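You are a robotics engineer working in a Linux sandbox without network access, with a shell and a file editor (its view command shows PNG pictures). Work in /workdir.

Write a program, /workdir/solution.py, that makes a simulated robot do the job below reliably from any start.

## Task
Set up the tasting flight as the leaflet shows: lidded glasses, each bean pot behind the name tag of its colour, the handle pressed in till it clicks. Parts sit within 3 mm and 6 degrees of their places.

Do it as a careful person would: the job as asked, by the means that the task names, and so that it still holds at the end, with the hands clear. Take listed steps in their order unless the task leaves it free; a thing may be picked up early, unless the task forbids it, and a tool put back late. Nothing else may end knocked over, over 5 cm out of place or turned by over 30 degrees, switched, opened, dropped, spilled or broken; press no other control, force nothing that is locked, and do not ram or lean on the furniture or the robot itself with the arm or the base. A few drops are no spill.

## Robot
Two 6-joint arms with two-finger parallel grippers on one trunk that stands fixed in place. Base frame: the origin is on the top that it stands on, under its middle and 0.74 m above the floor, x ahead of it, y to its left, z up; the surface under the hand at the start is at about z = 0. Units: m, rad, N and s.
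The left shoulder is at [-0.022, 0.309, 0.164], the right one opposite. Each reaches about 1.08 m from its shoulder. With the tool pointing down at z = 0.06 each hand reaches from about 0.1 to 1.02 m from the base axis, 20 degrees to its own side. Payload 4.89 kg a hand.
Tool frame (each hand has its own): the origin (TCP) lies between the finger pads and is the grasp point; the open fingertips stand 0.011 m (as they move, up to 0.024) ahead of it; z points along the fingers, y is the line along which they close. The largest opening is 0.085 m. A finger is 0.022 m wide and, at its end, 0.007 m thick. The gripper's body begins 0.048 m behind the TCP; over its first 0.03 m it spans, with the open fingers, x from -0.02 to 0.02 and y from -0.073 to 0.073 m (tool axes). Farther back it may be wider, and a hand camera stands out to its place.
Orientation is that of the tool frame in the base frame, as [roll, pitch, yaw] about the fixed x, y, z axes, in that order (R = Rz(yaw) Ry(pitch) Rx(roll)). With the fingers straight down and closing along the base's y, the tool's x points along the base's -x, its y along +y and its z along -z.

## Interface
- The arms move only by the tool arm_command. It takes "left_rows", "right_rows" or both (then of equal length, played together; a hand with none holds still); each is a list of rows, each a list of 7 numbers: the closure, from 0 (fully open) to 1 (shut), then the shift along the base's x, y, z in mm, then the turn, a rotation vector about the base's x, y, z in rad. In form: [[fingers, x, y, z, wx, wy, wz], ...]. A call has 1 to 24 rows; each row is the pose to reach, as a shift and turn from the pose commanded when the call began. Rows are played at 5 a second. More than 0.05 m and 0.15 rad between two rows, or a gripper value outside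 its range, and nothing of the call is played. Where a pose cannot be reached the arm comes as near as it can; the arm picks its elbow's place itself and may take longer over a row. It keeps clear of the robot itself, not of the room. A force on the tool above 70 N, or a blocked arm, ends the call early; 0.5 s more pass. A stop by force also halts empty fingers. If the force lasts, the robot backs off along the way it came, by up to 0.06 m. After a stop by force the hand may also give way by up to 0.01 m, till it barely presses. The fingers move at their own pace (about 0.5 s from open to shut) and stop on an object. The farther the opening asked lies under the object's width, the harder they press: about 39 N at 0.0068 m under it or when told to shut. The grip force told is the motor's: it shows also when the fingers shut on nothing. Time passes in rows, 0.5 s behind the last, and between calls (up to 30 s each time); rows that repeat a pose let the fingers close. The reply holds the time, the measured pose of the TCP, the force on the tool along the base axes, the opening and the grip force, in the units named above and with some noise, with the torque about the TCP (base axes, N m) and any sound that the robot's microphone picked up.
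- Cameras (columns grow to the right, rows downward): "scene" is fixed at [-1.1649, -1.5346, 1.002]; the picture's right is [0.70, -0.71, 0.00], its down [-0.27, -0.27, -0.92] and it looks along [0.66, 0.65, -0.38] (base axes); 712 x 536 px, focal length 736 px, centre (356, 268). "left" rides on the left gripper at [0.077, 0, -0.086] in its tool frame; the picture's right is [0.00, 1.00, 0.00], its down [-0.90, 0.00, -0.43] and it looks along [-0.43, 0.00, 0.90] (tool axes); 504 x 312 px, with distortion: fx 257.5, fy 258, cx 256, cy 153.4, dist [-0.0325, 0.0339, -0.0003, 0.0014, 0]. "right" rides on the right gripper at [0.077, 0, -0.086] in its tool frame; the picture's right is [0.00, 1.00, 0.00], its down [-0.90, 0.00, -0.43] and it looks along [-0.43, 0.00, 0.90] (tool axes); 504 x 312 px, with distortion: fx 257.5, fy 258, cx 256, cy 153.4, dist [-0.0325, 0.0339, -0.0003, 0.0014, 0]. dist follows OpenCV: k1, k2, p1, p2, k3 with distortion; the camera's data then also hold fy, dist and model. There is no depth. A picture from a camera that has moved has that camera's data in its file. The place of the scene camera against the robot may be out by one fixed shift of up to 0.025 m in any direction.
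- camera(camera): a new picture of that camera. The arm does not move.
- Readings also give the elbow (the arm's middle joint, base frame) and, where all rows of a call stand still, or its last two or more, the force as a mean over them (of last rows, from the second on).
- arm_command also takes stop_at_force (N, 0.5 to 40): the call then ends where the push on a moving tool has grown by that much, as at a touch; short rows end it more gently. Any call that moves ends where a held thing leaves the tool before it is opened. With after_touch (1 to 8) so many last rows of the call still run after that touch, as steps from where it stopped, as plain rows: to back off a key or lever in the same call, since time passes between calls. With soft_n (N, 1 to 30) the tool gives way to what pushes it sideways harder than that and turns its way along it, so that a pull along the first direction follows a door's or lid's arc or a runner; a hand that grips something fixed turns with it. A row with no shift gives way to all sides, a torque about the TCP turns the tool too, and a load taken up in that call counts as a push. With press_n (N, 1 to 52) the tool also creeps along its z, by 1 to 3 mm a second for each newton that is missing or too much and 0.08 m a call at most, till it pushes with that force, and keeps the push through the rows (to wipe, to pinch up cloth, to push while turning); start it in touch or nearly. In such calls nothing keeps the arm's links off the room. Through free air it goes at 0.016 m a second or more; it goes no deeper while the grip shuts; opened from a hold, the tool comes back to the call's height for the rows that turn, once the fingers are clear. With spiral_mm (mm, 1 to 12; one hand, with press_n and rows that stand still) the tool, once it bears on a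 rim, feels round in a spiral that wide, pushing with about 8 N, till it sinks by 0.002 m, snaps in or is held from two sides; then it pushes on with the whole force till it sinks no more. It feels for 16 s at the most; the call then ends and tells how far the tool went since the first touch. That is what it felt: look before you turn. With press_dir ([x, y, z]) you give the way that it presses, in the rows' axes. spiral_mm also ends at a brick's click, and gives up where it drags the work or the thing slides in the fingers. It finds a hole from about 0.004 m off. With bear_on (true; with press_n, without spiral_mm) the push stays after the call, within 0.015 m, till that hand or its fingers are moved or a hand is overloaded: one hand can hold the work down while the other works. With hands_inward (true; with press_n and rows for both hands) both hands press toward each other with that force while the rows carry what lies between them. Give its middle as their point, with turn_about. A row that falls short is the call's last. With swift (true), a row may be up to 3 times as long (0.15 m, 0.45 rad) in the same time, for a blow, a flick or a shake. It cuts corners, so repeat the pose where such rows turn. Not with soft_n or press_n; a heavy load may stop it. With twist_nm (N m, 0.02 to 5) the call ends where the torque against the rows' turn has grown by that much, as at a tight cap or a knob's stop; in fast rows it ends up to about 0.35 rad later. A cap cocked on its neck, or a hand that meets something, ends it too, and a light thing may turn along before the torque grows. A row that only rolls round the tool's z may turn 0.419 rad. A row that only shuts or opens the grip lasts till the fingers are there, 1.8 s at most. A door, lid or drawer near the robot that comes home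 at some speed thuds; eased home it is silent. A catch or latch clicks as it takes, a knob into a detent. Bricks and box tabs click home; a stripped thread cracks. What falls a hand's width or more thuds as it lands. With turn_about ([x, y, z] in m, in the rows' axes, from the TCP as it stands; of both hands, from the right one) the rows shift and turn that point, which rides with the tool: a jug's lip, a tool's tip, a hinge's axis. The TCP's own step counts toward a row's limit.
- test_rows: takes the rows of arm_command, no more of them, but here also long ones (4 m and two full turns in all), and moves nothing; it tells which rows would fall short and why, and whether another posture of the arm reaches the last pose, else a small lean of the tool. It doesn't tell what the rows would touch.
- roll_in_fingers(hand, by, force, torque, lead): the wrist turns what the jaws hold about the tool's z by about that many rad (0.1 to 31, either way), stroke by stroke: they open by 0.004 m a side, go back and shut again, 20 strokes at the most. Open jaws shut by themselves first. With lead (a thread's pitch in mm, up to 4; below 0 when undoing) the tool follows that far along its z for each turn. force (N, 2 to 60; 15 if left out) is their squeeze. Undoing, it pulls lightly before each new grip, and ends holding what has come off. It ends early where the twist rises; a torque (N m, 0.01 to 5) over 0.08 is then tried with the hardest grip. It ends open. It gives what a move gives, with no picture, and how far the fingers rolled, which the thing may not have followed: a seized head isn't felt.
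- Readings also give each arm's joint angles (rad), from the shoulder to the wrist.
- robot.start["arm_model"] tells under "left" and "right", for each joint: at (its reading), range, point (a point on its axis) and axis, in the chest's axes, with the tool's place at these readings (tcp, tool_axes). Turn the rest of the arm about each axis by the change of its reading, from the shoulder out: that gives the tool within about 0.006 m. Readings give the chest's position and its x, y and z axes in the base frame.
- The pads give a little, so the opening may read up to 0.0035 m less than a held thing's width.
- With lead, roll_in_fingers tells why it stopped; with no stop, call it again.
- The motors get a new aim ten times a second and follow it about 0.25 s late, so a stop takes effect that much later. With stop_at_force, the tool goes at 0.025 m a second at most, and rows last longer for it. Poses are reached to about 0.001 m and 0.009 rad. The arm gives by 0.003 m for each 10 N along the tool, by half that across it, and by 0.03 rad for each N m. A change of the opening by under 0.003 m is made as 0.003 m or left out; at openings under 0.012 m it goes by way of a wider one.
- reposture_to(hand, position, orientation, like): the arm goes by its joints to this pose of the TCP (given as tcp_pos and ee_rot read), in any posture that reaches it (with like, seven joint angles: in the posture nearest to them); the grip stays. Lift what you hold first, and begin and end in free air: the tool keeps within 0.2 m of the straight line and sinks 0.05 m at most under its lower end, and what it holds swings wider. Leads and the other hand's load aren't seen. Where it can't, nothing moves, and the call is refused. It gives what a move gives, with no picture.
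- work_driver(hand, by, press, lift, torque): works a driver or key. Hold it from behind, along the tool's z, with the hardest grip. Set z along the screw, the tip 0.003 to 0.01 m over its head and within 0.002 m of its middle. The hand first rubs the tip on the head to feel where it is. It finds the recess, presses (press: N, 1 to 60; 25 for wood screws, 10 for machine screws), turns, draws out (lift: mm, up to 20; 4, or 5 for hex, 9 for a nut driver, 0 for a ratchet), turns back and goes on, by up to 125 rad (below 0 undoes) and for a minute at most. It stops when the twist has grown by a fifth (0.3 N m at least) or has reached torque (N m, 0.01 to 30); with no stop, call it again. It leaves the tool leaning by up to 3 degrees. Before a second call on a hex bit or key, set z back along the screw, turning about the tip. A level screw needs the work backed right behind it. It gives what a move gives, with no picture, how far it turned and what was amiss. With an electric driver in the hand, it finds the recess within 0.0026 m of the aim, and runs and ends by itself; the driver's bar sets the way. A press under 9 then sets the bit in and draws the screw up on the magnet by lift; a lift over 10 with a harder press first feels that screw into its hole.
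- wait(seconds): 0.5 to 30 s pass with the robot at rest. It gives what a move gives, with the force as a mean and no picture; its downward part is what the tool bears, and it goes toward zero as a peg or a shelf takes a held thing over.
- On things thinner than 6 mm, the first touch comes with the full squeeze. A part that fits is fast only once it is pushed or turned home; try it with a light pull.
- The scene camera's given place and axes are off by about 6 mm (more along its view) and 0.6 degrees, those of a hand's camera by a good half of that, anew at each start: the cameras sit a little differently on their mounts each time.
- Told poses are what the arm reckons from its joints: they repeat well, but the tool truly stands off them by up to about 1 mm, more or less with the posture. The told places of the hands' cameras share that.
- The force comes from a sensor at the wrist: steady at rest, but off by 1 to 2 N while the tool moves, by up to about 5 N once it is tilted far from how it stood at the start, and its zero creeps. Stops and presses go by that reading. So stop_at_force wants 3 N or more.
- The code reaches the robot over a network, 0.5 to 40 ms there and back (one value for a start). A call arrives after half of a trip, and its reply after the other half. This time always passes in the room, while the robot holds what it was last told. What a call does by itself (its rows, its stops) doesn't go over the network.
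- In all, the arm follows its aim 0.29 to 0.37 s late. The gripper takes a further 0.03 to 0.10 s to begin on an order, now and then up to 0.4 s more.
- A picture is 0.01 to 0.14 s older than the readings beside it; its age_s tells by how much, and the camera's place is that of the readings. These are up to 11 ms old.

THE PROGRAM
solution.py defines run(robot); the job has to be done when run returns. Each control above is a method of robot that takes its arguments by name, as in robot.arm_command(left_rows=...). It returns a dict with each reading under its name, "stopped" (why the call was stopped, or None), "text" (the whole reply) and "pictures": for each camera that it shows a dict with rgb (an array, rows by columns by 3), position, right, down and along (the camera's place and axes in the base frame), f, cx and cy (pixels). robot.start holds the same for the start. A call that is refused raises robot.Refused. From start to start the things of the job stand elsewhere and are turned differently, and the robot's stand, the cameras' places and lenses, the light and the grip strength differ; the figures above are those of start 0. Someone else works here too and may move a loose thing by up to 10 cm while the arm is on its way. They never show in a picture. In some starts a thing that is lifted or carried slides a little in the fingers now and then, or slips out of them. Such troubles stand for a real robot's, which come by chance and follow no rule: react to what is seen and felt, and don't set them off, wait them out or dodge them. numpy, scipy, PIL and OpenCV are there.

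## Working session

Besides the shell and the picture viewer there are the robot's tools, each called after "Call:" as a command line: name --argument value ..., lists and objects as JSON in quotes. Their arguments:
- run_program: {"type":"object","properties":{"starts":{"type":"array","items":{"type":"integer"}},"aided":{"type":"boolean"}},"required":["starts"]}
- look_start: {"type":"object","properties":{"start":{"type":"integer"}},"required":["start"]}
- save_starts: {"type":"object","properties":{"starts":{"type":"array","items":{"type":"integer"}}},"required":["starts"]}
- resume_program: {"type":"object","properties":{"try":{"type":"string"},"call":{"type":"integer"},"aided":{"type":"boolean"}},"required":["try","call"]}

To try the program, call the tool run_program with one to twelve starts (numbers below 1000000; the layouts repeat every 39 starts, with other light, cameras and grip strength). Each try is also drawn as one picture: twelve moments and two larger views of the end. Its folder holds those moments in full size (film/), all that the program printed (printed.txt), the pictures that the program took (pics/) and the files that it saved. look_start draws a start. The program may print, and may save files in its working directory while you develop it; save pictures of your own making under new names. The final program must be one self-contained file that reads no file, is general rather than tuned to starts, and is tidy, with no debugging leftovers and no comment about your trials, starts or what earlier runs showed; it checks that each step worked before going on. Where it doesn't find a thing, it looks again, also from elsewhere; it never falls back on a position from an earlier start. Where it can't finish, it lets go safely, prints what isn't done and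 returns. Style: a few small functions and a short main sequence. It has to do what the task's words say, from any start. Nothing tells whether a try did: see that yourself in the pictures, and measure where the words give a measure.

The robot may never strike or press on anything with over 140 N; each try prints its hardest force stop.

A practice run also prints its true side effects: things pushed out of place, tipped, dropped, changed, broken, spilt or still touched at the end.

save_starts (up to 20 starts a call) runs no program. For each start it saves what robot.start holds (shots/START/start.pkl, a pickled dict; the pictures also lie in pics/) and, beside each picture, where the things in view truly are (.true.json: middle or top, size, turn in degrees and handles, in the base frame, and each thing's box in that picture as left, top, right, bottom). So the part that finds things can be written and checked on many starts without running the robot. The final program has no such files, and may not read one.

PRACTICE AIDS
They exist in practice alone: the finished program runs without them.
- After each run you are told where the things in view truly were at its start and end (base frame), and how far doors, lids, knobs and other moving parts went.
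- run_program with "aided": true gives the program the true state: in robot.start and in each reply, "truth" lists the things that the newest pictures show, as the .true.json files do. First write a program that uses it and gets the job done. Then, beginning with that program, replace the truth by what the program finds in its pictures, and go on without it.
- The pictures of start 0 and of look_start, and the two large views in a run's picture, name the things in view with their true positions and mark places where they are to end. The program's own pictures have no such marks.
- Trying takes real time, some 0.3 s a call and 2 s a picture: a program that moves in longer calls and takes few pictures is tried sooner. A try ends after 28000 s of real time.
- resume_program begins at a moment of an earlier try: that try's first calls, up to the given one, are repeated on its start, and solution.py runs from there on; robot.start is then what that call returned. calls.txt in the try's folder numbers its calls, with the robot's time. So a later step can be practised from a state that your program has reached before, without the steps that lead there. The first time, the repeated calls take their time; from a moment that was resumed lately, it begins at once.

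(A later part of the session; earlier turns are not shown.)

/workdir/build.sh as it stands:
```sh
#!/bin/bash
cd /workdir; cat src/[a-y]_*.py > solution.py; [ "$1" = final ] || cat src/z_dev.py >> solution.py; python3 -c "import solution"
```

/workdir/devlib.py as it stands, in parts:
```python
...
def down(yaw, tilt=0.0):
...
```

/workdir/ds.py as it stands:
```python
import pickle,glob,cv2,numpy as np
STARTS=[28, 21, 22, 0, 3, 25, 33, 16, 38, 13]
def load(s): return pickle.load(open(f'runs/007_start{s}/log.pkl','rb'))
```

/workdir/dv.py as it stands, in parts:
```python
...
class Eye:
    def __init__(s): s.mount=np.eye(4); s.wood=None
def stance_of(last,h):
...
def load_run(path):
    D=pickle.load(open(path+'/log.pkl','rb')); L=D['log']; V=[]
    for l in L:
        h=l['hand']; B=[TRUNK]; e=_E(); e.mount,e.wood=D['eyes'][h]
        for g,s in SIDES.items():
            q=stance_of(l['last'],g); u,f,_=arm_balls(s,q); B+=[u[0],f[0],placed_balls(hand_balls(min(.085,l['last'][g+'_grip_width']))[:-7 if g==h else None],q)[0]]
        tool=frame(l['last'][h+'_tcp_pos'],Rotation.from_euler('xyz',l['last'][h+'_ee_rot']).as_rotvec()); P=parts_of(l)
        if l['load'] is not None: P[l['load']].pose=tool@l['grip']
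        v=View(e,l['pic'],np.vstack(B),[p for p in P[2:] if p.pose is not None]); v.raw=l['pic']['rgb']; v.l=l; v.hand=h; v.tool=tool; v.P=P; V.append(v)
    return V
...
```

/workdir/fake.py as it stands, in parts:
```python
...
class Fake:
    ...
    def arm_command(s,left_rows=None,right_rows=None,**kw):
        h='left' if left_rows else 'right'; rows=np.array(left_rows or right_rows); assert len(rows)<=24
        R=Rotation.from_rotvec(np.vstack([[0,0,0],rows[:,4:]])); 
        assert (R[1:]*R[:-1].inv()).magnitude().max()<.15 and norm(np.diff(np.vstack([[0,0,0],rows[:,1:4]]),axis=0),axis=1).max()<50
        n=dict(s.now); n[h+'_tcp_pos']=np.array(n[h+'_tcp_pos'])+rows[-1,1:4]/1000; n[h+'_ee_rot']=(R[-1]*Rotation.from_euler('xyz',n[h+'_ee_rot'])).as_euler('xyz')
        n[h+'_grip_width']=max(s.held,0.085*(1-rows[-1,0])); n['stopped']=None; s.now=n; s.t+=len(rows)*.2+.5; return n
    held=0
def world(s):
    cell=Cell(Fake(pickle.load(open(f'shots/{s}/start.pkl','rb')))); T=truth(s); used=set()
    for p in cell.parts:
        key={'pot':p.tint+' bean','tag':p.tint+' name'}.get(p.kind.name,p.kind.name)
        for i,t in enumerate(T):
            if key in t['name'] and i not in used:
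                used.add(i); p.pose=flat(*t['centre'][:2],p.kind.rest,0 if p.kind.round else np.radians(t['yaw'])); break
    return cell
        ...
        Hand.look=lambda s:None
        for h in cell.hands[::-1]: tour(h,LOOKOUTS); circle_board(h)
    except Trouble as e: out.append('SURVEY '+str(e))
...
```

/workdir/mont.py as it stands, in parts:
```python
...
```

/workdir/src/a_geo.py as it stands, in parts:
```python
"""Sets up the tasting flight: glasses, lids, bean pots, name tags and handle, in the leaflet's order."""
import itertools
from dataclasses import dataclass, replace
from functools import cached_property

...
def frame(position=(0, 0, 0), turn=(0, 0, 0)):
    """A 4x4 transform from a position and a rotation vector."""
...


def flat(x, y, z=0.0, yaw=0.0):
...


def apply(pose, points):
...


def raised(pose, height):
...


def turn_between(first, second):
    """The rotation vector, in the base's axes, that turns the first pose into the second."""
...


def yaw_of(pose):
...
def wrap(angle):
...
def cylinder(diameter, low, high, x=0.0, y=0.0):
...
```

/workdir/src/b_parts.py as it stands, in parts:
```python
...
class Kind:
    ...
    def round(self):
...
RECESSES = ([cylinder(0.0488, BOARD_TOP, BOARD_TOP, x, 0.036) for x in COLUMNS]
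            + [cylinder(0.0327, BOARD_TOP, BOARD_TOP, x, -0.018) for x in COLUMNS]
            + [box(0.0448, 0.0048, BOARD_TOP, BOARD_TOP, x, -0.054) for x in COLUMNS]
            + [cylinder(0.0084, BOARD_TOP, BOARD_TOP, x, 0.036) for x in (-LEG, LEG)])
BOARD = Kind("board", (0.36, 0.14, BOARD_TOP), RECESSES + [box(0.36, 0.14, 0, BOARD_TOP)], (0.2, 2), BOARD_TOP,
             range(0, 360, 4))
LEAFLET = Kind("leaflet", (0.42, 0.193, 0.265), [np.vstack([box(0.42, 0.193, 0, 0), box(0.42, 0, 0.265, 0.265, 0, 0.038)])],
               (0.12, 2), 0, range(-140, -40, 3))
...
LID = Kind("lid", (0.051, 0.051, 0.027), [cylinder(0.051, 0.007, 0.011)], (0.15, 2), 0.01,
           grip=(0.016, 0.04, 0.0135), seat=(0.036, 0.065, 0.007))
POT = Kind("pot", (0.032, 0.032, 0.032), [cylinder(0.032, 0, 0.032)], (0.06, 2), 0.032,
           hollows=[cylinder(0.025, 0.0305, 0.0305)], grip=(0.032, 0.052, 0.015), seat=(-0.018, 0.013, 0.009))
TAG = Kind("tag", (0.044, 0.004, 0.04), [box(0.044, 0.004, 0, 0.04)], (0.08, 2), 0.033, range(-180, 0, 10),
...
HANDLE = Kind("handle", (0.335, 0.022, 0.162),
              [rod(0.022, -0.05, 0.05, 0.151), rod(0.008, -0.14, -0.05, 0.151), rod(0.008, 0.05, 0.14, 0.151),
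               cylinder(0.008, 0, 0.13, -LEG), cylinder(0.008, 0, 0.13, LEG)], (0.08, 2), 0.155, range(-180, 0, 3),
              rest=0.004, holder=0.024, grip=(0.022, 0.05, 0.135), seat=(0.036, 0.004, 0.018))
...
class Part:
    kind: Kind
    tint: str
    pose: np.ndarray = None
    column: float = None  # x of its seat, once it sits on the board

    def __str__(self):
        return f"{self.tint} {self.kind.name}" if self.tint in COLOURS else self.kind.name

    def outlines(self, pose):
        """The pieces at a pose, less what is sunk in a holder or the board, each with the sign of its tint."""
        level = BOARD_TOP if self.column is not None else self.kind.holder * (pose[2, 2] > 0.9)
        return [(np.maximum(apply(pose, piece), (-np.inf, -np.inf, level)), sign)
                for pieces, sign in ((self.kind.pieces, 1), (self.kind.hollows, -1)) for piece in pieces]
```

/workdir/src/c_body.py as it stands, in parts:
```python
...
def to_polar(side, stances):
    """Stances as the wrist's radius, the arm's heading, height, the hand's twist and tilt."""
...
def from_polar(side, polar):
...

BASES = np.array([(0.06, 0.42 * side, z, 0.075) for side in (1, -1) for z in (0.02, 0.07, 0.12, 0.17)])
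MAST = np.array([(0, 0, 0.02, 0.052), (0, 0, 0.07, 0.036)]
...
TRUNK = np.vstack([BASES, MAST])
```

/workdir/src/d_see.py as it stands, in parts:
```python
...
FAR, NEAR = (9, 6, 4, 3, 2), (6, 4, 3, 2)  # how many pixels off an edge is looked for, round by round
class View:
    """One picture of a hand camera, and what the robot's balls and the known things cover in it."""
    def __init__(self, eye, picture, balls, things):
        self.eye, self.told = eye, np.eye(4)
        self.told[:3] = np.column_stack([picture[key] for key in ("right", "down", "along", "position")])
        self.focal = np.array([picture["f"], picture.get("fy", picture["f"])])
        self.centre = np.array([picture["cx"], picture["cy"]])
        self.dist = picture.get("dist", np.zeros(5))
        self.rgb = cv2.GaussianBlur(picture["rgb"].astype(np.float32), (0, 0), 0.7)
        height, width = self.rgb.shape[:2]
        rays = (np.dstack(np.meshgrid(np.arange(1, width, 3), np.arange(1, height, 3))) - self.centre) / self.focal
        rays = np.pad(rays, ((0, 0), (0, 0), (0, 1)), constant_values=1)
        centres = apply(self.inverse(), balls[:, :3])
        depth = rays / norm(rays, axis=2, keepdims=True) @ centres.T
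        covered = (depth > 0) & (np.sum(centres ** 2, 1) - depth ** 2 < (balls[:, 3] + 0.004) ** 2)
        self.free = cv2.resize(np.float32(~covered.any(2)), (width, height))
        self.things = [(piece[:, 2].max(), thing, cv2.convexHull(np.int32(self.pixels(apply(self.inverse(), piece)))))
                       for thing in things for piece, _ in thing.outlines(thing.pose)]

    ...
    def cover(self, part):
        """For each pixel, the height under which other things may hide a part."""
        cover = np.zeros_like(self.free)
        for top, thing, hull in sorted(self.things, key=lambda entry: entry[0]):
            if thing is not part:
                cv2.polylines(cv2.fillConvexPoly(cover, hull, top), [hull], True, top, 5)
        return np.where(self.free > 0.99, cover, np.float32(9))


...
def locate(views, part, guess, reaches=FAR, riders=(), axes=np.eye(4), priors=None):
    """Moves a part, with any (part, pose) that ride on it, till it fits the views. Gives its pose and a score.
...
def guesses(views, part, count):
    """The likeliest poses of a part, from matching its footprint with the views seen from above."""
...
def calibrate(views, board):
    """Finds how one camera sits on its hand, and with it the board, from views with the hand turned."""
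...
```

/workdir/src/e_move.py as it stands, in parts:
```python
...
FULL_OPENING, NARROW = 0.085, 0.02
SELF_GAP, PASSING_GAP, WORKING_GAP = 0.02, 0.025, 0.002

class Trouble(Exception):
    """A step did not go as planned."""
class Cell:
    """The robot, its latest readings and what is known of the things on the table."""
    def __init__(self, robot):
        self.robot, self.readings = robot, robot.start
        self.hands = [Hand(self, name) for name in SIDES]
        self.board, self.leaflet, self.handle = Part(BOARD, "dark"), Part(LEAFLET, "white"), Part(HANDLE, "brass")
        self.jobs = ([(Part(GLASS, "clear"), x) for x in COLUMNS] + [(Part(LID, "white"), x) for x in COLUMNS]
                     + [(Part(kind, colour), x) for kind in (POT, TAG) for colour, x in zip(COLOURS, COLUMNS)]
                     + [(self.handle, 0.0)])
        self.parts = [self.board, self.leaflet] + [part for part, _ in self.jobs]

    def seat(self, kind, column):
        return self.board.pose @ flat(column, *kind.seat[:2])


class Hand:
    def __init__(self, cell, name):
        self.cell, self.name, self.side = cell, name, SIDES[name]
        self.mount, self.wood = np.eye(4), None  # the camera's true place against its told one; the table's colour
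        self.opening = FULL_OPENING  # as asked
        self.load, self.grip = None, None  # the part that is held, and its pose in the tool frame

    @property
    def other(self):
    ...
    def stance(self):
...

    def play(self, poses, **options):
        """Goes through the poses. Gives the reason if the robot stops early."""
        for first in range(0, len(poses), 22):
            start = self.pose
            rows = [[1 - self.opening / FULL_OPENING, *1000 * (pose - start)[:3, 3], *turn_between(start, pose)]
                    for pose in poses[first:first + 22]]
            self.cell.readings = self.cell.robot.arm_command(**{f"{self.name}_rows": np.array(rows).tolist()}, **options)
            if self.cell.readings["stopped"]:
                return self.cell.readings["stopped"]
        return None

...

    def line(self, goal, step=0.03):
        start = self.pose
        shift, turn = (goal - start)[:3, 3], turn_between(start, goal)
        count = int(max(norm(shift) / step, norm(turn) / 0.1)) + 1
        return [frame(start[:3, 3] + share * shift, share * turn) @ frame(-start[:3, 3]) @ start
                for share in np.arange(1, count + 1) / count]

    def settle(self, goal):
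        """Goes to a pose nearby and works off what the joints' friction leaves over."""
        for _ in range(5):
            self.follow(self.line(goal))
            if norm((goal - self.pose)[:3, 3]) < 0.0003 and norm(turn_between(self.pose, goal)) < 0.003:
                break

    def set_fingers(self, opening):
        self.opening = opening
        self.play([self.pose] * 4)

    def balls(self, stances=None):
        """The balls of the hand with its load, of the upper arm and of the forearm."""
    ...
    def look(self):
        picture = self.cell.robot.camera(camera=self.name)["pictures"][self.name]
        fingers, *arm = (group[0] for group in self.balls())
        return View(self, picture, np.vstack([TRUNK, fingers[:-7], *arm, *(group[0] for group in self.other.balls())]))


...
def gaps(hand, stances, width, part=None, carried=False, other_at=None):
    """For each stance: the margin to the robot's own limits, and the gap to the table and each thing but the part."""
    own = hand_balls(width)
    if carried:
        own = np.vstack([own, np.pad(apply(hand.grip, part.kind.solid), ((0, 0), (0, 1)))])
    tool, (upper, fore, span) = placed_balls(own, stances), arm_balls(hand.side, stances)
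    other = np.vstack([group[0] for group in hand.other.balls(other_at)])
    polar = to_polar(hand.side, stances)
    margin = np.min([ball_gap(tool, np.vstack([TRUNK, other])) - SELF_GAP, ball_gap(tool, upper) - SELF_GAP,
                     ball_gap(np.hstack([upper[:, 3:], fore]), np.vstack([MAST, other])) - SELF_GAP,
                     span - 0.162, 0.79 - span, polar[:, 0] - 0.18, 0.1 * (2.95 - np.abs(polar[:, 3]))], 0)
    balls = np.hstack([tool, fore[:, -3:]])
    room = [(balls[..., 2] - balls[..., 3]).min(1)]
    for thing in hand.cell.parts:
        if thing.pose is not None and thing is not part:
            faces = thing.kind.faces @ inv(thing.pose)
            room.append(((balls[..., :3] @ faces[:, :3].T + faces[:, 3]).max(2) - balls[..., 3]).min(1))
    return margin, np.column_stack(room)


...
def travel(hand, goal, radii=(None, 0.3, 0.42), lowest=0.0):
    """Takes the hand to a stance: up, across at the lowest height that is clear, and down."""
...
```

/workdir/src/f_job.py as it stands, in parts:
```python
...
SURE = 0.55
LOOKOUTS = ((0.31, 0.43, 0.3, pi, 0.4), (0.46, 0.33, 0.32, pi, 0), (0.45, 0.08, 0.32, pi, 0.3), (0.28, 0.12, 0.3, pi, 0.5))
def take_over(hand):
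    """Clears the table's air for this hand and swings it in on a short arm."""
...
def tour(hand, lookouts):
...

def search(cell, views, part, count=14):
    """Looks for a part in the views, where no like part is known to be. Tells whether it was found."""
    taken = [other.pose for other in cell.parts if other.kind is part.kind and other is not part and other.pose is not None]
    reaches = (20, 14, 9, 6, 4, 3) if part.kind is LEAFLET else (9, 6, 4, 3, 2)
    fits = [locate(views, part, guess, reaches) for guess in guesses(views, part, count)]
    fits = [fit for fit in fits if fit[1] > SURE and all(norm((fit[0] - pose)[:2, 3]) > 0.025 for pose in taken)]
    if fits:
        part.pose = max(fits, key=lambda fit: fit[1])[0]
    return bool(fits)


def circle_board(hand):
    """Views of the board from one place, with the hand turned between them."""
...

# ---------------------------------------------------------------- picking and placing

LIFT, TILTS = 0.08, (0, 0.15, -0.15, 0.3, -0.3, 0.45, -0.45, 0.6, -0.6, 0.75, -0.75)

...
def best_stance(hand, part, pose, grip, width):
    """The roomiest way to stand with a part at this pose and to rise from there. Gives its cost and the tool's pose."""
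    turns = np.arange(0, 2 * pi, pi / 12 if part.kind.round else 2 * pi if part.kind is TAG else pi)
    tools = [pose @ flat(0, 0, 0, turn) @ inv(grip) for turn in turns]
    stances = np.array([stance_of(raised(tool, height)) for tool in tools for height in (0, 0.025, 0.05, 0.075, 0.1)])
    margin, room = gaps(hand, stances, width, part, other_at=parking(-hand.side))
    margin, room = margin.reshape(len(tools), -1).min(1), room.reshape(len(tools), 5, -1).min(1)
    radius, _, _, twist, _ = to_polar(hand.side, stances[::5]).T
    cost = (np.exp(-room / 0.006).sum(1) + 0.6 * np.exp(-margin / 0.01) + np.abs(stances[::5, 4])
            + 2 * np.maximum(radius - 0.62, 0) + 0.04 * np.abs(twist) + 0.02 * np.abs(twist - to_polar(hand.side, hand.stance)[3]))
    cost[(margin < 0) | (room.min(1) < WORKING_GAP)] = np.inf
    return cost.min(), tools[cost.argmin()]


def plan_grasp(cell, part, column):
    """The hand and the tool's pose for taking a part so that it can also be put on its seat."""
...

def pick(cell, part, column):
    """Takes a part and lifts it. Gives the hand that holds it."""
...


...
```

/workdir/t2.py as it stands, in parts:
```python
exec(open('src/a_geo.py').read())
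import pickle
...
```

View /workdir/v/a.png

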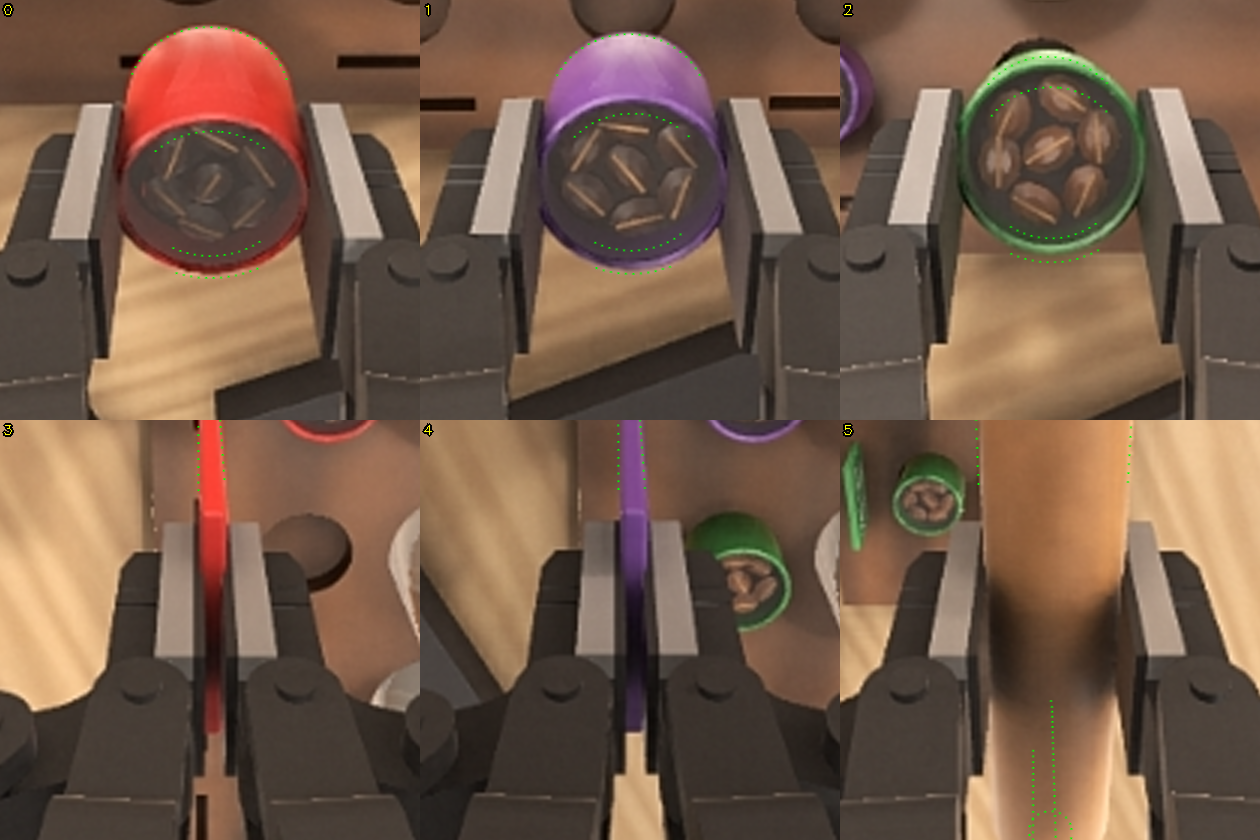

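View /workdir/v/b.png

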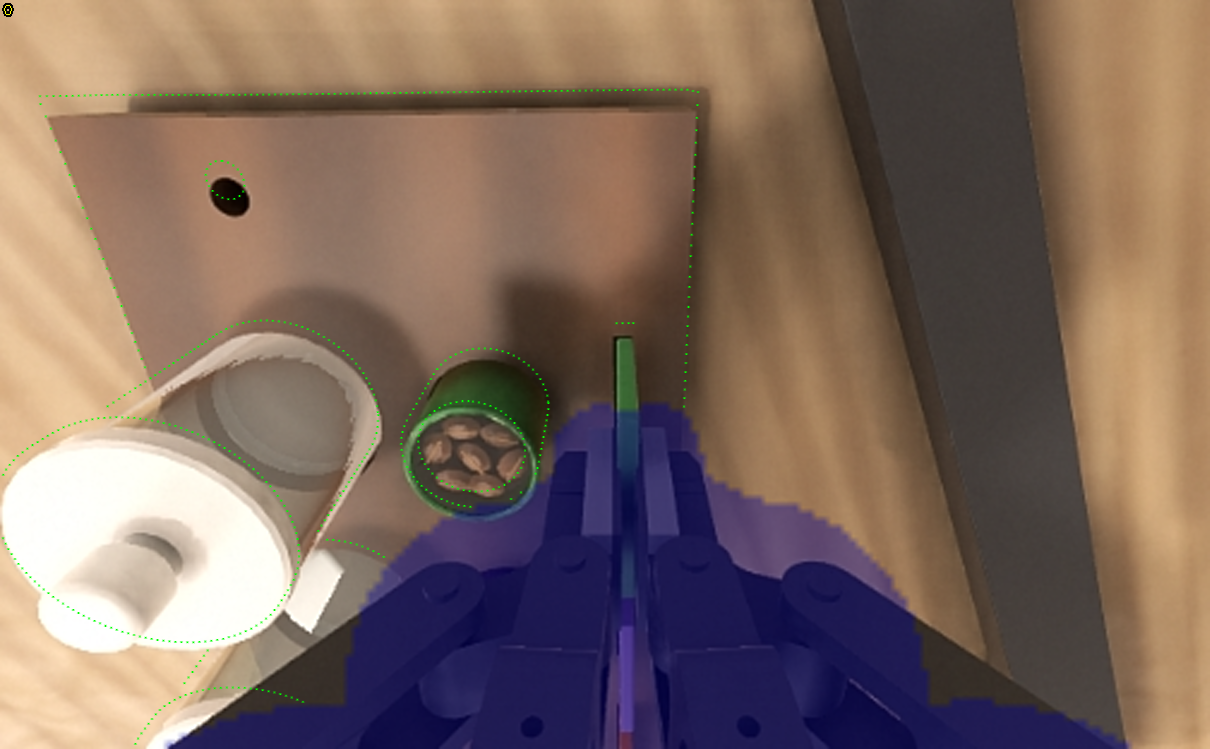

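```bash
cd /workdir && cat > t13.py <<'E'
from dv import *
import sys
_c=View.cover
def cover(self,part):
    if part is self.P[self.l['load']] and part.kind is not LID: return np.zeros_like(self.free)
    return _c(self,part)
View.cover=cover
for hol in (0.025,0.0275,None):
  POT.hollows=[cylinder(hol,.0315,.0315)] if hol else []
  print('hollow',hol)
  for s in (13,28):
    V=load_run(f'runs/008_start{s}')
    for i,v in enumerate(V):
        if i<14 or v.l['load'] is None or v.tool[2,3]<.1 or (V[i-1].l['load'] is not None): continue
        p=v.P[v.l['load']]
        if p.kind is not POT and hol!=None: continue
        g,s2=locate([v],p,p.pose,NEAR,axes=v.tool,priors=(.001,.001,.0003,0,.003,0))
        g3,s3=locate([v],p,p.pose,FAR,axes=v.tool,priors=(.005,.001,.01,0,.1,0))
        g4,s4=locate([v],p,p.pose,FAR,axes=v.tool,priors=(.005,.001,.01,0,.003,0))
        f=lambda g:np.r_[(inv(v.tool)@g-inv(v.tool)@p.pose)[:3,3]*1000]
        print(s,i,f'{str(p):10s} {s2:.2f}',f(g).round(1),f'{s4:.2f}',f(g4).round(1),f'{s3:.2f}',f(g3).round(1),norm(turn_between(g3,p.pose)).round(3))
E
python3 t13.py
```

```text
hollow 0.025
13 43 red pot    0.57 [ 0.9  0.2 -0.1] 0.60 [ 2.3  0.1 -1.5] 0.60 [ 2.2  0.2 -6. ] 0.102
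13 48 purple pot 0.53 [0.3 0.1 0. ] 0.54 [ 0.6  0.1 -0.3] 0.66 [ 2.2 -0.3 -4.3] 0.083
13 52 green pot  0.62 [ 1.6 -0.   0. ] 0.63 [ 2.1 -0.  -0.6] 0.58 [ 3.6 -0.9 -3.6] 0.026
28 47 red pot    0.57 [-0.1  0.7  0.2] 0.57 [-0.7  0.7  0.9] 0.65 [-0.6  0.7 -0.4] 0.056
28 51 orange pot 0.61 [0.9 0.7 0.2] 0.62 [0.4 0.8 1.2] 0.70 [0.2 0.7 0.1] 0.09
28 55 purple pot 0.59 [ 0.3  0.2 -0. ] 0.59 [ 0.4  0.3 -0.2] 0.68 [ 0.2  0.2 -0.7] 0.061
28 59 green pot  0.51 [ 0.5  0.4 -0. ] 0.50 [ 0.6  0.7 -0.1] 0.58 [ 1.5  0.  -2.9] 0.082
hollow 0.0275
13 43 red pot    0.80 [ 0.9  0.2 -0.1] 0.85 [ 1.8  0.1 -1.3] 0.85 [ 1.7  0.1 -1.4] 0.004
13 48 purple pot 0.77 [ 0.4  0.1 -0.1] 0.77 [ 0.8  0.1 -0.5] 0.82 [ 1.1  0.  -1.9] 0.034
13 52 green pot  0.84 [ 1.8 -0.1 -0. ] 0.87 [ 2.4 -0.2 -0.8] 0.88 [ 0.2 -0.2 -1.4] 0.072
28 47 red pot    0.82 [-0.   0.7  0. ] 0.83 [-0.1  0.7  0.1] 0.83 [-0.5  0.7  0.2] 0.015
28 51 orange pot 0.84 [1.2 0.7 0.2] 0.82 [0.5 0.7 1. ] 0.87 [0.2 0.7 0.6] 0.051
28 55 purple pot 0.83 [ 0.4  0.3 -0.2] 0.84 [ 1.2  0.3 -1. ] 0.88 [ 0.4  0.3 -0.6] 0.022
28 59 green pot  0.70 [ 0.7  0.6 -0. ] 0.72 [ 2.8  0.4 -2.3] 0.79 [ 0.9  0.3 -1.2] 0.035
hollow None
13 15 glass      0.91 [-0.8  0.3  0.3] 0.90 [-0.9  0.3  0.4] 0.93 [-1.1  0.3  0.3] 0.015
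13 19 glass      0.91 [-0.4  0.3  0.2] 0.91 [-0.5  0.3  0.4] 0.92 [-0.5  0.3  0.3] 0.008
13 23 glass      0.81 [-0.1  0.1  0.3] 0.81 [-0.3  0.1  0.6] 0.83 [-0.4  0.1  0.4] 0.012
13 27 glass      0.91 [-0.4  0.3  0.6] 0.91 [-0.6  0.3  0.9] 0.94 [-0.7  0.3  0.7] 0.014
13 30 lid        0.90 [ 0.   0.4 -0.1] 0.92 [ 0.2  0.3 -0.6] 0.90 [ 0.1  0.3 -0.7] 0.009
13 35 lid        0.91 [ 0.5  0.3 -0. ] 0.92 [ 0.6  0.3 -0.3] 0.91 [ 0.6  0.3 -0.3] 0.002
13 39 lid        0.90 [1.  0.5 0. ] 0.91 [ 1.1  0.5 -0.2] 0.91 [ 1.1  0.5 -0.2] 0.001
13 43 red pot    0.84 [ 0.8  0.2 -0. ] 0.86 [ 1.4  0.1 -0.6] 0.79 [ 1.7  0.  -9.3] 0.317
13 48 purple pot 0.79 [0.4 0.1 0. ] 0.79 [0.3 0.1 0.2] 0.86 [-0.1  0.1  1.8] 0.052
13 52 green pot  0.87 [ 1.6 -0.   0.1] 0.86 [ 1.8 -0.  -0.2] 0.86 [ 1.8 -0.  -0.1] 0.002
13 56 red tag    0.69 [-0. -0.  0.] 0.70 [-1.6  0.   1.4] 0.71 [-1.7 -0.   1.4] 0.009
13 60 orange tag 0.66 [-1.1  0.1 -0.1] 0.64 [-2.9  0.3  1.5] 0.65 [-3.   0.4  1.8] 0.017
13 64 purple tag 0.76 [-0.6  0.4 -0. ] 0.79 [-2.2  0.5  3.3] 0.79 [-1.8  0.5  2.8] 0.017
13 68 green tag  0.77 [-0.3 -0.  -0. ] 0.78 [-0.8  0.   0.5] 0.78 [-0.9 -0.  -0.4] 0.046
13 72 handle     0.48 [0.  0.9 0.1] 0.59 [-1.8  0.8  7.3] 0.59 [-2.   0.8  7.2] 0.002
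28 15 glass      0.87 [0.1 1.  0.5] 0.88 [-0.   0.9  0.6] 0.88 [-0.   0.9  0.6] 0.002
28 19 glass      0.89 [-0.6  0.7  0.4] 0.88 [-0.7  0.7  0.5] 0.89 [-0.7  0.7  0.5] 0.0
28 23 glass      0.89 [-0.3  0.2  0.1] 0.89 [-0.3  0.2  0.1] 0.91 [-0.4  0.3  0. ] 0.009
28 27 glass      0.85 [-0.4  0.8  0. ] 0.85 [-0.4  0.8  0.1] 0.86 [-0.4  0.8  0.1] 0.0
28 31 lid        0.88 [ 0.2  1.  -0. ] 0.88 [ 0.2  1.  -0.2] 0.89 [-0.   1.  -0.3] 0.019
28 35 lid        0.87 [-0.5  0.6  0. ] 0.87 [-0.6  0.6  0.3] 0.89 [-0.5  0.6  0.3] 0.003
28 39 lid        0.89 [ 0.1  0.6 -0. ] 0.89 [ 0.1  0.7 -0.2] 0.88 [ 0.1  0.7 -0.3] 0.004
28 43 lid        0.85 [-0.   0.6  0. ] 0.85 [-0.1  0.6  0.2] 0.85 [-0.1  0.6  0.2] 0.001
28 47 red pot    0.82 [-0.2  0.7  0.2] 0.85 [-0.8  0.7  1. ] 0.81 [ 2.4  1.  -9. ] 0.283
28 51 orange pot 0.86 [0.9 0.7 0.3] 0.91 [0.4 0.8 1.2] 0.90 [0.3 0.8 1.2] 0.003
28 55 purple pot 0.85 [ 0.3  0.2 -0. ] 0.85 [ 0.3  0.3 -0.1] 0.86 [0.4 0.3 0. ] 0.016
28 59 green pot  0.73 [0.4 0.6 0.1] 0.72 [0.3 0.5 0.4] 0.73 [0.3 0.5 0.8] 0.03
28 63 red tag    0.70 [0.6 0.6 0. ] 0.75 [0.2 0.5 1.1] 0.74 [0.1 0.6 0.8] 0.023
28 67 orange tag 0.67 [1.6 0.9 0.1] 0.68 [1.8 0.9 0.1] 0.69 [ 1.6  0.8 -1.1] 0.078
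28 71 purple tag 0.83 [-0.8  0.3 -0.1] 0.85 [-1.9  0.3  0.7] 0.84 [-1.9  0.3  0.5] 0.01
28 75 green tag  0.77 [-0.9  0.5 -0. ] 0.79 [-1.9  0.5  0.8] 0.79 [-1.9  0.5  0.8] 0.002
28 79 handle     0.42 [0.1 0.4 0.2] 0.56 [-0.9  0.2  5.9] 0.57 [0.7 0.2 5.9] 0.01
```

```bash
cd /workdir && python3 - <<'E'
from dv import *
L=pickle.load(open('runs/008_start28/log.pkl','rb'))['log']; print(L[-1]['last'].keys())
E
grep -n -i "heard" -A3 -B3 runs/008_start28/printed.txt | cut -c1-200
```

```text
dict_keys(['stopped', 'text', 'time', 'left_tcp_pos', 'left_ee_rot', 'left_ft_force', 'left_wrist_torque', 'left_grip_width', 'left_grip_force', 'left_joint angles', 'left_elbow', 'right_tcp_pos', 'right_ee_rot', 'right_ft_force', 'right_wrist_torque', 'right_grip_width', 'right_grip_force', 'right_joint angles', 'right_elbow', "right joints allow a turn about the tool's z of", 'chest position', 'chest axes'])
195-the right tool went since the first touch: [0.0001, 0.0032, -0.0182]
196-chest position: [0.0002, -0.0001, 0.1638]
197-chest axes: [[1.0, 0.0001, 0.0], [-0.0001, 1.0, 0.0], [0.0, 0.0, 1.0]]
198:heard: snap
199-stopped in row 3 (right hand): it sank and bears again, or is held from two sides; the commanded pose is now the measured one
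200-[780 p82] board 0.4127 [0.2243 3.4236] -0.01477
201-[780 p82] check 0.7649 [-1.1527  0.0725]
```

```bash
cd /workdir && python3 - <<'E'
p='src/b_parts.py'; s=open(p).read()
s=s.replace("hollows=[cylinder(0.025, 0.0305, 0.0305)]","hollows=[cylinder(0.0265, 0.0315, 0.0315)]")
s=s.replace('''    pose: np.ndarray = None
''','''    pose: np.ndarray = None  # where it was last known to be
    lost: bool = True
''')
open(p,'w').write(s)
p='src/c_body.py'; s=open(p).read()
s=s.replace("(0.06, 0.42 * side, z, 0.075)","(0.06, 0.42 * side, z, 0.087)")
open(p,'w').write(s)
p='src/d_see.py'; s=open(p).read()
s=s.replace('''        return np.where(self.free > 0.99, cover, np.float32(9))
''','''        between_pads = part is self.load and part.kind is not LID
        return np.where((self.free > 0.99) | between_pads, cover, np.float32(9))
''')
s=s.replace("self.eye, self.told = eye, np.eye(4)","self.eye, self.load, self.told = eye, eye.load, np.eye(4)")
open(p,'w').write(s)
p='dv.py'; s=open(p).read()
s=s.replace("s.wood=None","s.wood=None; s.load=None").replace("        v=View(e,l['pic'],np.vstack(B),[p","        e.load=None if l['load'] is None else P[l['load']]\n        v=View(e,l['pic'],np.vstack(B),[p")
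open(p,'w').write(s)

p='src/e_move.py'; s=open(p).read()
s=s.replace("SELF_GAP, PASSING_GAP, WORKING_GAP = 0.02,","SELF_GAP, PASSING_GAP, WORKING_GAP = 0.017,")
s=s.replace('''        self.robot, self.readings = robot, robot.start
''','''        self.robot, self.readings, self.clicked = robot, robot.start, False
''')
s=s.replace('''        return self.board.pose @ flat(column, *kind.seat[:2])
''','''        return self.board.pose @ flat(column, *kind.seat[:2])

    @property
    def known(self):
        return [part for part in self.parts if not part.lost]

    @property
    def seated(self):
        return [part for part in self.parts if part.column is not None]
''')
s=s.replace('''        self.load, self.grip = None, None  # the part that is held, and its pose in the tool frame
''','''        self.load, self.grip = None, None  # the part that is held, and its pose in the tool frame
        self.failed = []  # stances that it could not get to
''')
a=s.index("    def play("); b=s.index("    def line(")
s=s[:a]+'''    def rows(self, poses):
        start = self.pose
        rows = [[1 - self.opening / FULL_OPENING, *1000 * (pose - start)[:3, 3], *turn_between(start, pose)] for pose in poses]
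        return {f"{self.name}_rows": np.array(rows).tolist()}

    def play(self, poses, **options):
        """Goes through the poses, minding the load. Gives the reason if the robot stops early."""
        cell, load, width = self.cell, self.load, self.width
        cell.readings = cell.robot.arm_command(**self.rows(poses), **options)
        cell.clicked |= load is cell.handle and "snap" in cell.readings["text"]
        if load:
            load.pose = self.pose @ self.grip
            if self.width < min(0.5 * width, 0.004) or "left the tool" in str(cell.readings["stopped"]):
                self.load, load.lost = None, True
                raise Trouble(f"the {load} slipped out of the fingers")
        return cell.readings["stopped"]

    def follow(self, poses, **options):
        """Goes through the poses and insists on reaching the last one."""
        for first in range(0, len(poses), 22):
            stretch = poses[first:first + 22] + poses[-1:] * (first + 22 >= len(poses))
            verdict = self.cell.robot.test_rows(**self.rows(stretch))["text"]
            hitch = verdict if "fall short" in verdict else self.play(stretch, **options)
            if hitch or norm((self.pose - stretch[-1])[:3, 3]) > 0.005:
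                self.failed.append(stance_of(poses[-1]))
                raise Trouble(f"the {self.name} hand did not arrive: {hitch or 'it is held up'}")

'''+s[b:]
a=s.index("    def settle("); b=s.index("    def set_fingers(")
s=s[:a]+'''    def rise(self, height):
        self.follow(self.line(raised(self.pose, height), 0.02))

'''+s[b:]
s=s.replace('''        return View(self, picture, np.vstack([TRUNK, fingers[:-7], *arm, *(group[0] for group in self.other.balls())]))
''','''        balls = np.vstack([TRUNK, fingers[:-7], *arm, *(group[0] for group in self.other.balls())])
        return View(self, picture, balls, [part for part in self.cell.known if part.kind.grip])
''')
s=s.replace('''    for thing in hand.cell.parts:
        if thing.pose is not None and thing is not part:
''','''    for thing in hand.cell.known:
        if thing is not part:
''')
open(p,'w').write(s)

p='src/f_job.py'; s=open(p).read()
a=s.index("def search("); b=s.index("# ---------------------------------------------------------------- picking")
s=s[:a]+'''def circle(hand, pose):
    """Views of a place from above it, with the hand turned between them."""
    take_over(hand)
    spot, views = to_polar(hand.side, [*pose[:2, 3], 0.22, pi, 0]), []
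    spot[0] = np.clip(spot[0], 0.33, 0.62)
    for spot[3] in (-2, 0, 2) if to_polar(hand.side, hand.stance)[3] < 0 else (2, 0, -2):
        for spot[2] in (0.22, 0.28, 0.34):
            with suppress(Trouble):
                travel(hand, from_polar(hand.side, spot))
                views.append(hand.look())
                break
    return views


def search(cell, views, part, count=14):
    """Looks for a part in the views, where no like part is known to be. Tells whether it was found."""
    taken = [other.pose for other in cell.known if other.kind is part.kind and other is not part]
    reaches = (20, 14, *FAR) if part.kind is LEAFLET else FAR
    fits = [locate(views, part, guess, reaches) for guess in guesses(views, part, count)]
    fits = [fit for fit in fits if fit[1] > SURE and all(norm((fit[0] - pose)[:2, 3]) > 0.025 for pose in taken)]
    if fits:
        part.pose, part.lost = max(fits, key=lambda fit: fit[1])[0], False
    return bool(fits)


def find(cell, part):
    """Looks for a lost part: about its last place, then over the whole table."""
    hands = sorted(cell.hands, key=lambda hand: hand.parked)
    if part.pose is not None and search(cell, circle(hands[0], part.pose), part):
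        return
    if not any(search(cell, tour(hand, LOOKOUTS), part) for hand in hands):
        raise Trouble(f"the {part} is nowhere to be seen")


def see_board(cell, views):
    """Takes the board's pose from its recesses and the parts that sit in them."""
    def fit(guess, reaches):
        riders = [(part, guess @ flat(part.column, *part.kind.seat[:2])) for part in cell.seated]
        return locate(views, Part(replace(BOARD, pieces=RECESSES), "dark"), guess, reaches, riders)

    pose, score = max((fit(cell.board.pose, reaches) for reaches in (NEAR, (14, *FAR))), key=lambda fit: fit[1])
    note("board", score, (pose - cell.board.pose)[:2, 3] * 1000, wrap(yaw_of(pose) - yaw_of(cell.board.pose)))
    if score < SURE:
        pose, score = max(((pose, score), *(fit(locate(views, cell.board, guess)[0], FAR) for guess in guesses(views, cell.board, 4))),
                          key=lambda fit: fit[1])
        note("board again", score, (pose - cell.board.pose)[:2, 3] * 1000)
    cell.board.lost = score < SURE
    if cell.board.lost:
        raise Trouble("the board is not where it was")
    cell.board.pose = pose
    for part in cell.seated:
        part.pose = cell.seat(part.kind, part.column)


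def survey(cell):
    """Looks over the table with both hands, learns their cameras and finds every thing."""
    views, board = [], cell.board
    for hand in cell.hands:
        hand.rise(max(0, 0.32 - hand.stance[2]))
    for hand in cell.hands[::-1]:
        own = tour(hand, LOOKOUTS)
        hand.wood = np.median(np.vstack([view.rgb[view.free > 0.99] for view in own]), 0)
        board.pose, board.lost = locate(own, board, guesses(own, board, 1)[0])[0], False
        own += circle(hand, board.pose)
        score = calibrate(own, board)
        note("calibrated", score)
        if score < 0.7:
            raise Trouble("the board was not seen clearly")
        views += own
    for part in cell.parts[1:]:
        if not search(cell, views, part):
            note("not found", part)


'''+s[b:]
s=s.replace('''    cost[(margin < 0) | (room.min(1) < WORKING_GAP)] = np.inf
''','''    for failed in hand.failed:
        cost += 2 * (np.abs(wrap(stances[::5] - failed)) < (0.02, 0.02, 1, 0.3, 0.2)).all(1)
    cost[(margin < 0) | (room.min(1) < WORKING_GAP)] = np.inf
''')
a=s.index("def pick(")
s=s[:a]+'''def confirm(hand, part):
    """Looks whether a part is still where it is thought to be. Gives its pose."""
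    view = hand.look()
    pose, score = locate([view], part, part.pose)
    note("confirm", part, score, (pose - part.pose)[:2, 3] * 1000, wrap(yaw_of(pose) - yaw_of(part.pose)), hand.stance)
    if score < SURE or norm((pose - part.pose)[:2, 3]) > 0.004:
        part.lost = not search(hand.cell, [view], part)
        raise Trouble(f"the {part} is not where it was")
    return pose


def pick(cell, part, column):
    """Takes a part and lifts it. Gives the hand that holds it."""
    width, opening, _ = part.kind.grip
    hand, tool, grip = plan_grasp(cell, part, column)
    take_over(hand)
    hand.opening = opening
    travel(hand, stance_of(raised(tool, LIFT)))
    before, part.pose = part.pose, confirm(hand, part)
    tool = (flat(*(part.pose - before)[:2, 3]) if part.kind.round else part.pose @ inv(before)) @ tool
    hand.follow(hand.line(raised(tool, 0.002), 0.01), stop_at_force=6)
    confirm(hand, part)
    hand.follow(hand.line(tool))
    hand.set_fingers(0)
    note("shut", hand.width, (hand.pose - tool)[:3, 3] * 1000, turn_between(tool, hand.pose))
    if abs(hand.width - width) > 0.003:
        part.lost = True
        raise Trouble(f"the fingers missed the {part}")
    part.column = None
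    hand.load, hand.grip = part, frame(apply(inv(hand.pose), tool[:3, 3]) * (1, 0, 1)) @ grip
    hand.rise(LIFT)
    return hand


def see_load(hand, view):
    """Takes from a view how the part lies between the fingers; it may have slid down."""
    part = hand.load
    pose, score = locate([view], part, part.pose, NEAR, axes=hand.pose, priors=(0.001, 0.001, 0.0003, 0, 0.003, 0))
    fits = [locate([view], part, raised(part.pose, -slide), FAR, axes=hand.pose, priors=(0.005, 0.001, 0.01, 0, turn, 0))
            for slide in np.arange(0, 0.04, 0.006) for turn in (0.003, 0.2)]
    best = max(fits[::2], key=lambda fit: fit[1])
    turned = max(fits[1::2], key=lambda fit: fit[1])
    note("load", *[(round(s, 2), ((p - part.pose)[:3, 3] * 1000).round(1).tolist(), norm(turn_between(p, part.pose)).round(3))
                   for p, s in ((pose, score), best, turned)])
    for fit in (best, turned):
        if fit[1] > max(score + 0.12, SURE) and part.kind is not HANDLE:
            pose, score = fit
            note("SLID")
    if score > SURE and part.kind is not HANDLE:
        part.pose, hand.grip = pose, inv(hand.pose) @ pose


def seated_tool(hand, column, turn):
    """The tool's pose when the load sits on its seat, turned about the upright."""
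    return hand.cell.seat(hand.load.kind, column) @ flat(0, 0, 0, turn) @ inv(hand.grip)


def line_up(hand, column):
    """Carries the load to just above its seat. Gives the tool's pose for when it is in."""
    cell, part = hand.cell, hand.load
    _, floor, depth = part.kind.seat
    cost, tool = best_stance(hand, part, cell.seat(part.kind, column), hand.grip, hand.width + 0.012)
    if cost == np.inf:
        raise Trouble(f"no room to set the {part} in")
    turn = yaw_of(inv(cell.seat(part.kind, column)) @ tool @ hand.grip)
    travel(hand, stance_of(raised(tool, max(0.11 - floor, 0.05))))
    for height, step in ((depth + 0.008, 0.01), (depth + 0.003, 0.003)):
        view = hand.look()
        see_load(hand, view)
        see_board(cell, [view])
        before, tool = tool, seated_tool(hand, column, turn)
        if norm((tool - before)[:2, 3]) > 0.008:
            raise Trouble(f"the {part} is not over its seat")
        hand.follow(hand.line(raised(tool, height), step), stop_at_force=6)
    return tool


def set_in(hand, tool):
    """Lowers the load by feel, and feels round for the opening where it bears on the rim."""
    stopped = hand.play(hand.line(raised(tool, -0.003), 0.002), stop_at_force=5)
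    note("down", bool(stopped), (hand.pose - tool)[:3, 3] * 1000, turn_between(tool, hand.pose), stance_of(tool))
    if (hand.pose - tool)[2, 3] > 0.0025:
        stopped = hand.play([hand.pose] * 3, press_n=8, spiral_mm=4, press_dir=DOWN)
        note("spiral", str(stopped)[30:70], (hand.pose - tool)[:3, 3] * 1000, hand.cell.readings[f"{hand.name}_ft_force"])


def press_home(hand, tool):
    """Sways the handle till its second leg finds its hole too, then presses it in."""
    start, r = hand.pose, hand.cell.readings
    for sway in (1.5, -1.5, 3, -3, 4.5, -4.5):
        if (hand.pose - tool)[2, 3] < 0.005:
            break
        goal = raised(start @ flat(0, sway / 1000), (hand.pose - start)[2, 3])
        hand.play(hand.line(goal, 0.0007), press_n=8, press_dir=DOWN)
        r = hand.cell.readings
        note("sway", sway, (hand.pose - tool)[:3, 3] * 1000, turn_between(tool, hand.pose), r[f"{hand.name}_ft_force"], r[f"{hand.name}_wrist_torque"])
    if (hand.pose - tool)[2, 3] < 0.007:
        hand.play([hand.pose] * 10, press_n=50, press_dir=DOWN)
        r = hand.cell.readings
        note("pressed", hand.cell.clicked, (hand.pose - tool)[:3, 3] * 1000, r[f"{hand.name}_ft_force"], r["text"][-200:])


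def place(hand, column):
    """Sets the held part on its seat, lets go and looks whether it sits there."""
    cell, part = hand.cell, hand.load
    tool = line_up(hand, column)
    set_in(hand, tool)
    if part.kind is HANDLE:
        press_home(hand, tool)
    if (hand.pose - tool)[2, 3] > part.kind.seat[2] / 2 or part.kind is HANDLE and not cell.clicked:
        raise Trouble(f"the {part} did not go in")
    hand.load, part.column, part.pose = None, column, cell.seat(part.kind, column)
    hand.set_fingers(hand.width + 0.012)
    hand.rise(LIFT)
    view = hand.look()
    see_board(cell, [view])
    pose, score = locate([view], part, part.pose, NEAR)
    note("check", score, (pose - part.pose)[:2, 3] * 1000)


def back_off(cell):
    """After a hitch, takes the working hand straight up into free air."""
    for hand in cell.hands:
        if hand.load is None and hand.opening == 0:
            hand.set_fingers(min(hand.width + 0.012, FULL_OPENING))
        low = (0.26 if hand.load is cell.handle else 0.15) - hand.stance[2]
        if low > 0:
            with suppress(Trouble):
                hand.rise(low)


def bring(cell, part, column):
    """Puts one part on its seat, trying again after a hitch. Tells whether it sits there."""
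    for _ in range(4):
        try:
            holders = [hand for hand in cell.hands if hand.load]
            if cell.board.lost:
                see_board(cell, circle(min(cell.hands, key=lambda hand: hand.parked), cell.board.pose))
            if part.column is None and part.lost:
                find(cell, part)
            if part.column is None:
                place(holders[0] if holders else pick(cell, part, column), column)
            return True
        except Trouble as trouble:
            note("TROUBLE", part, trouble)
            back_off(cell)
            if "nowhere" in str(trouble):
                break
    return False


def run(robot):
    cell = Cell(robot)
    survey(cell)
    for part, column in cell.jobs:
        if not bring(cell, part, column) and any(hand.load for hand in cell.hands):
            return
'''
s=s.replace("LIFT, TILTS = 0.08,","DOWN = [0, 0, -1]\nLIFT, TILTS = 0.08,")
open(p,'w').write(s)
p='src/a_geo.py'; s=open(p).read()
s=s.replace("import itertools\n","import itertools\nfrom contextlib import suppress\n")
open(p,'w').write(s)
E
cat > src/z_dev.py <<'E'


import pickle, time, traceback
_LOG, _CELL, _NOTES, _CALLS = [], [], [], []
def note(*a):
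    np.set_printoptions(suppress=True, precision=4, linewidth=200)
    t = _CELL[0].readings.get('time', 0) if _CELL else 0
    _NOTES.append(" ".join([f"[{t:.0f} p{len(_LOG)}]", *[f"{x:.3g}" if isinstance(x, float) else str(x) for x in a]]))
    if str(a[0]).isupper(): print(_NOTES[-1][:150], flush=True)
    open('notes.txt', 'a').write(_NOTES[-1] + '\n')
class _Spy:
    def __init__(s, r): s.r = r; s.start = r.start; s.Refused = r.Refused
    def __getattr__(s, k): return getattr(s.r, k)
    def arm_command(s, **k):
        r = s.r.arm_command(**k); _CALLS.append((len(_LOG), k, {a: b for a, b in r.items() if a != 'pictures'})); return r
    def camera(s, camera):
        r = s.r.camera(camera=camera); c = _CELL[0]; h = [h for h in c.hands if h.name == camera][0]
        _LOG.append(dict(hand=camera, tag='', pic=r['pictures'][camera], truth=r.get('truth'), last={k: v for k, v in c.readings.items() if k != 'pictures'},
                         mount=h.mount, wood=h.wood, load=c.parts.index(h.load) if h.load else None, grip=h.grip,
                         poses=[None if p.lost else p.pose for p in c.parts], columns=[p.column for p in c.parts]))
        return r
_init = Cell.__init__
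def _i(s, robot): _init(s, robot); _CELL[:] = [s]
Cell.__init__ = _i
_run = run
def run(robot):
    t0 = time.time()
    try: _run(_Spy(robot))
    except Exception: print(traceback.format_exc()[-900:])
    pickle.dump(dict(log=_LOG, calls=_CALLS, eyes={h.name: (h.mount, h.wood) for h in _CELL[0].hands}), open('log.pkl', 'wb'))
    print('left', [str(p) for p, _ in _CELL[0].jobs if p.column is None], 'real', round(time.time() - t0), 'cpu', round(time.process_time()), 'sim', _CELL[0].readings.get('time'))
E
python3 - <<'E'
s=open('/workdir/fake.py').read()
s=s.replace("    held=0\n","    held=0\n    def test_rows(s,**k): return dict(text='every row')\n").replace("n['stopped']=None;","n['stopped']=None; n['text']='';")
s=s.replace("np.radians(t['yaw'])); break","np.radians(t['yaw'])); p.lost=False; break").replace("circle_board(h)","assert len(circle(h,cell.board.pose))==3")
open('/workdir/fake.py','w').write(s)
E
./build.sh && python3 fake.py 16 18 22 33 37 13; df -h /workdir | tail -1; du -sh runs/008_start28
```

```text
16 l+0.15 l+0.75 l l l l l l l l-0.30 l-0.15 l l(14,4) l(23,4) l(23,4) - - 4.3 209
18 l+0.15 l-0.45 l l l l l l l l l-0.15 l r(14,4) r(22,4) r(23,4) - - 4.5 227
22 l r-0.15 r l l l l l l l r - r(14,4) r+0.45(14,3) r-0.30(15,3) r - 4.8 239
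33 l l l l r r r l r r+0.30 r+0.15 r+0.75 r(14,4) r(22,4) r(23,4) - - 5.2 243
37 l r r r r l l l r - r+0.30 r-0.60 r(14,4) r r(14,4) r(23,4) - 4.2 260
13 l l+0.15 - - l l l l r r+0.75 r+0.15 r+0.45 r(14,4) r(23,4) r(14,4) r(23,4) r 4.3 238
/dev/vda        252G  1.9G   80G   3% /
58M	runs/008_start28
```

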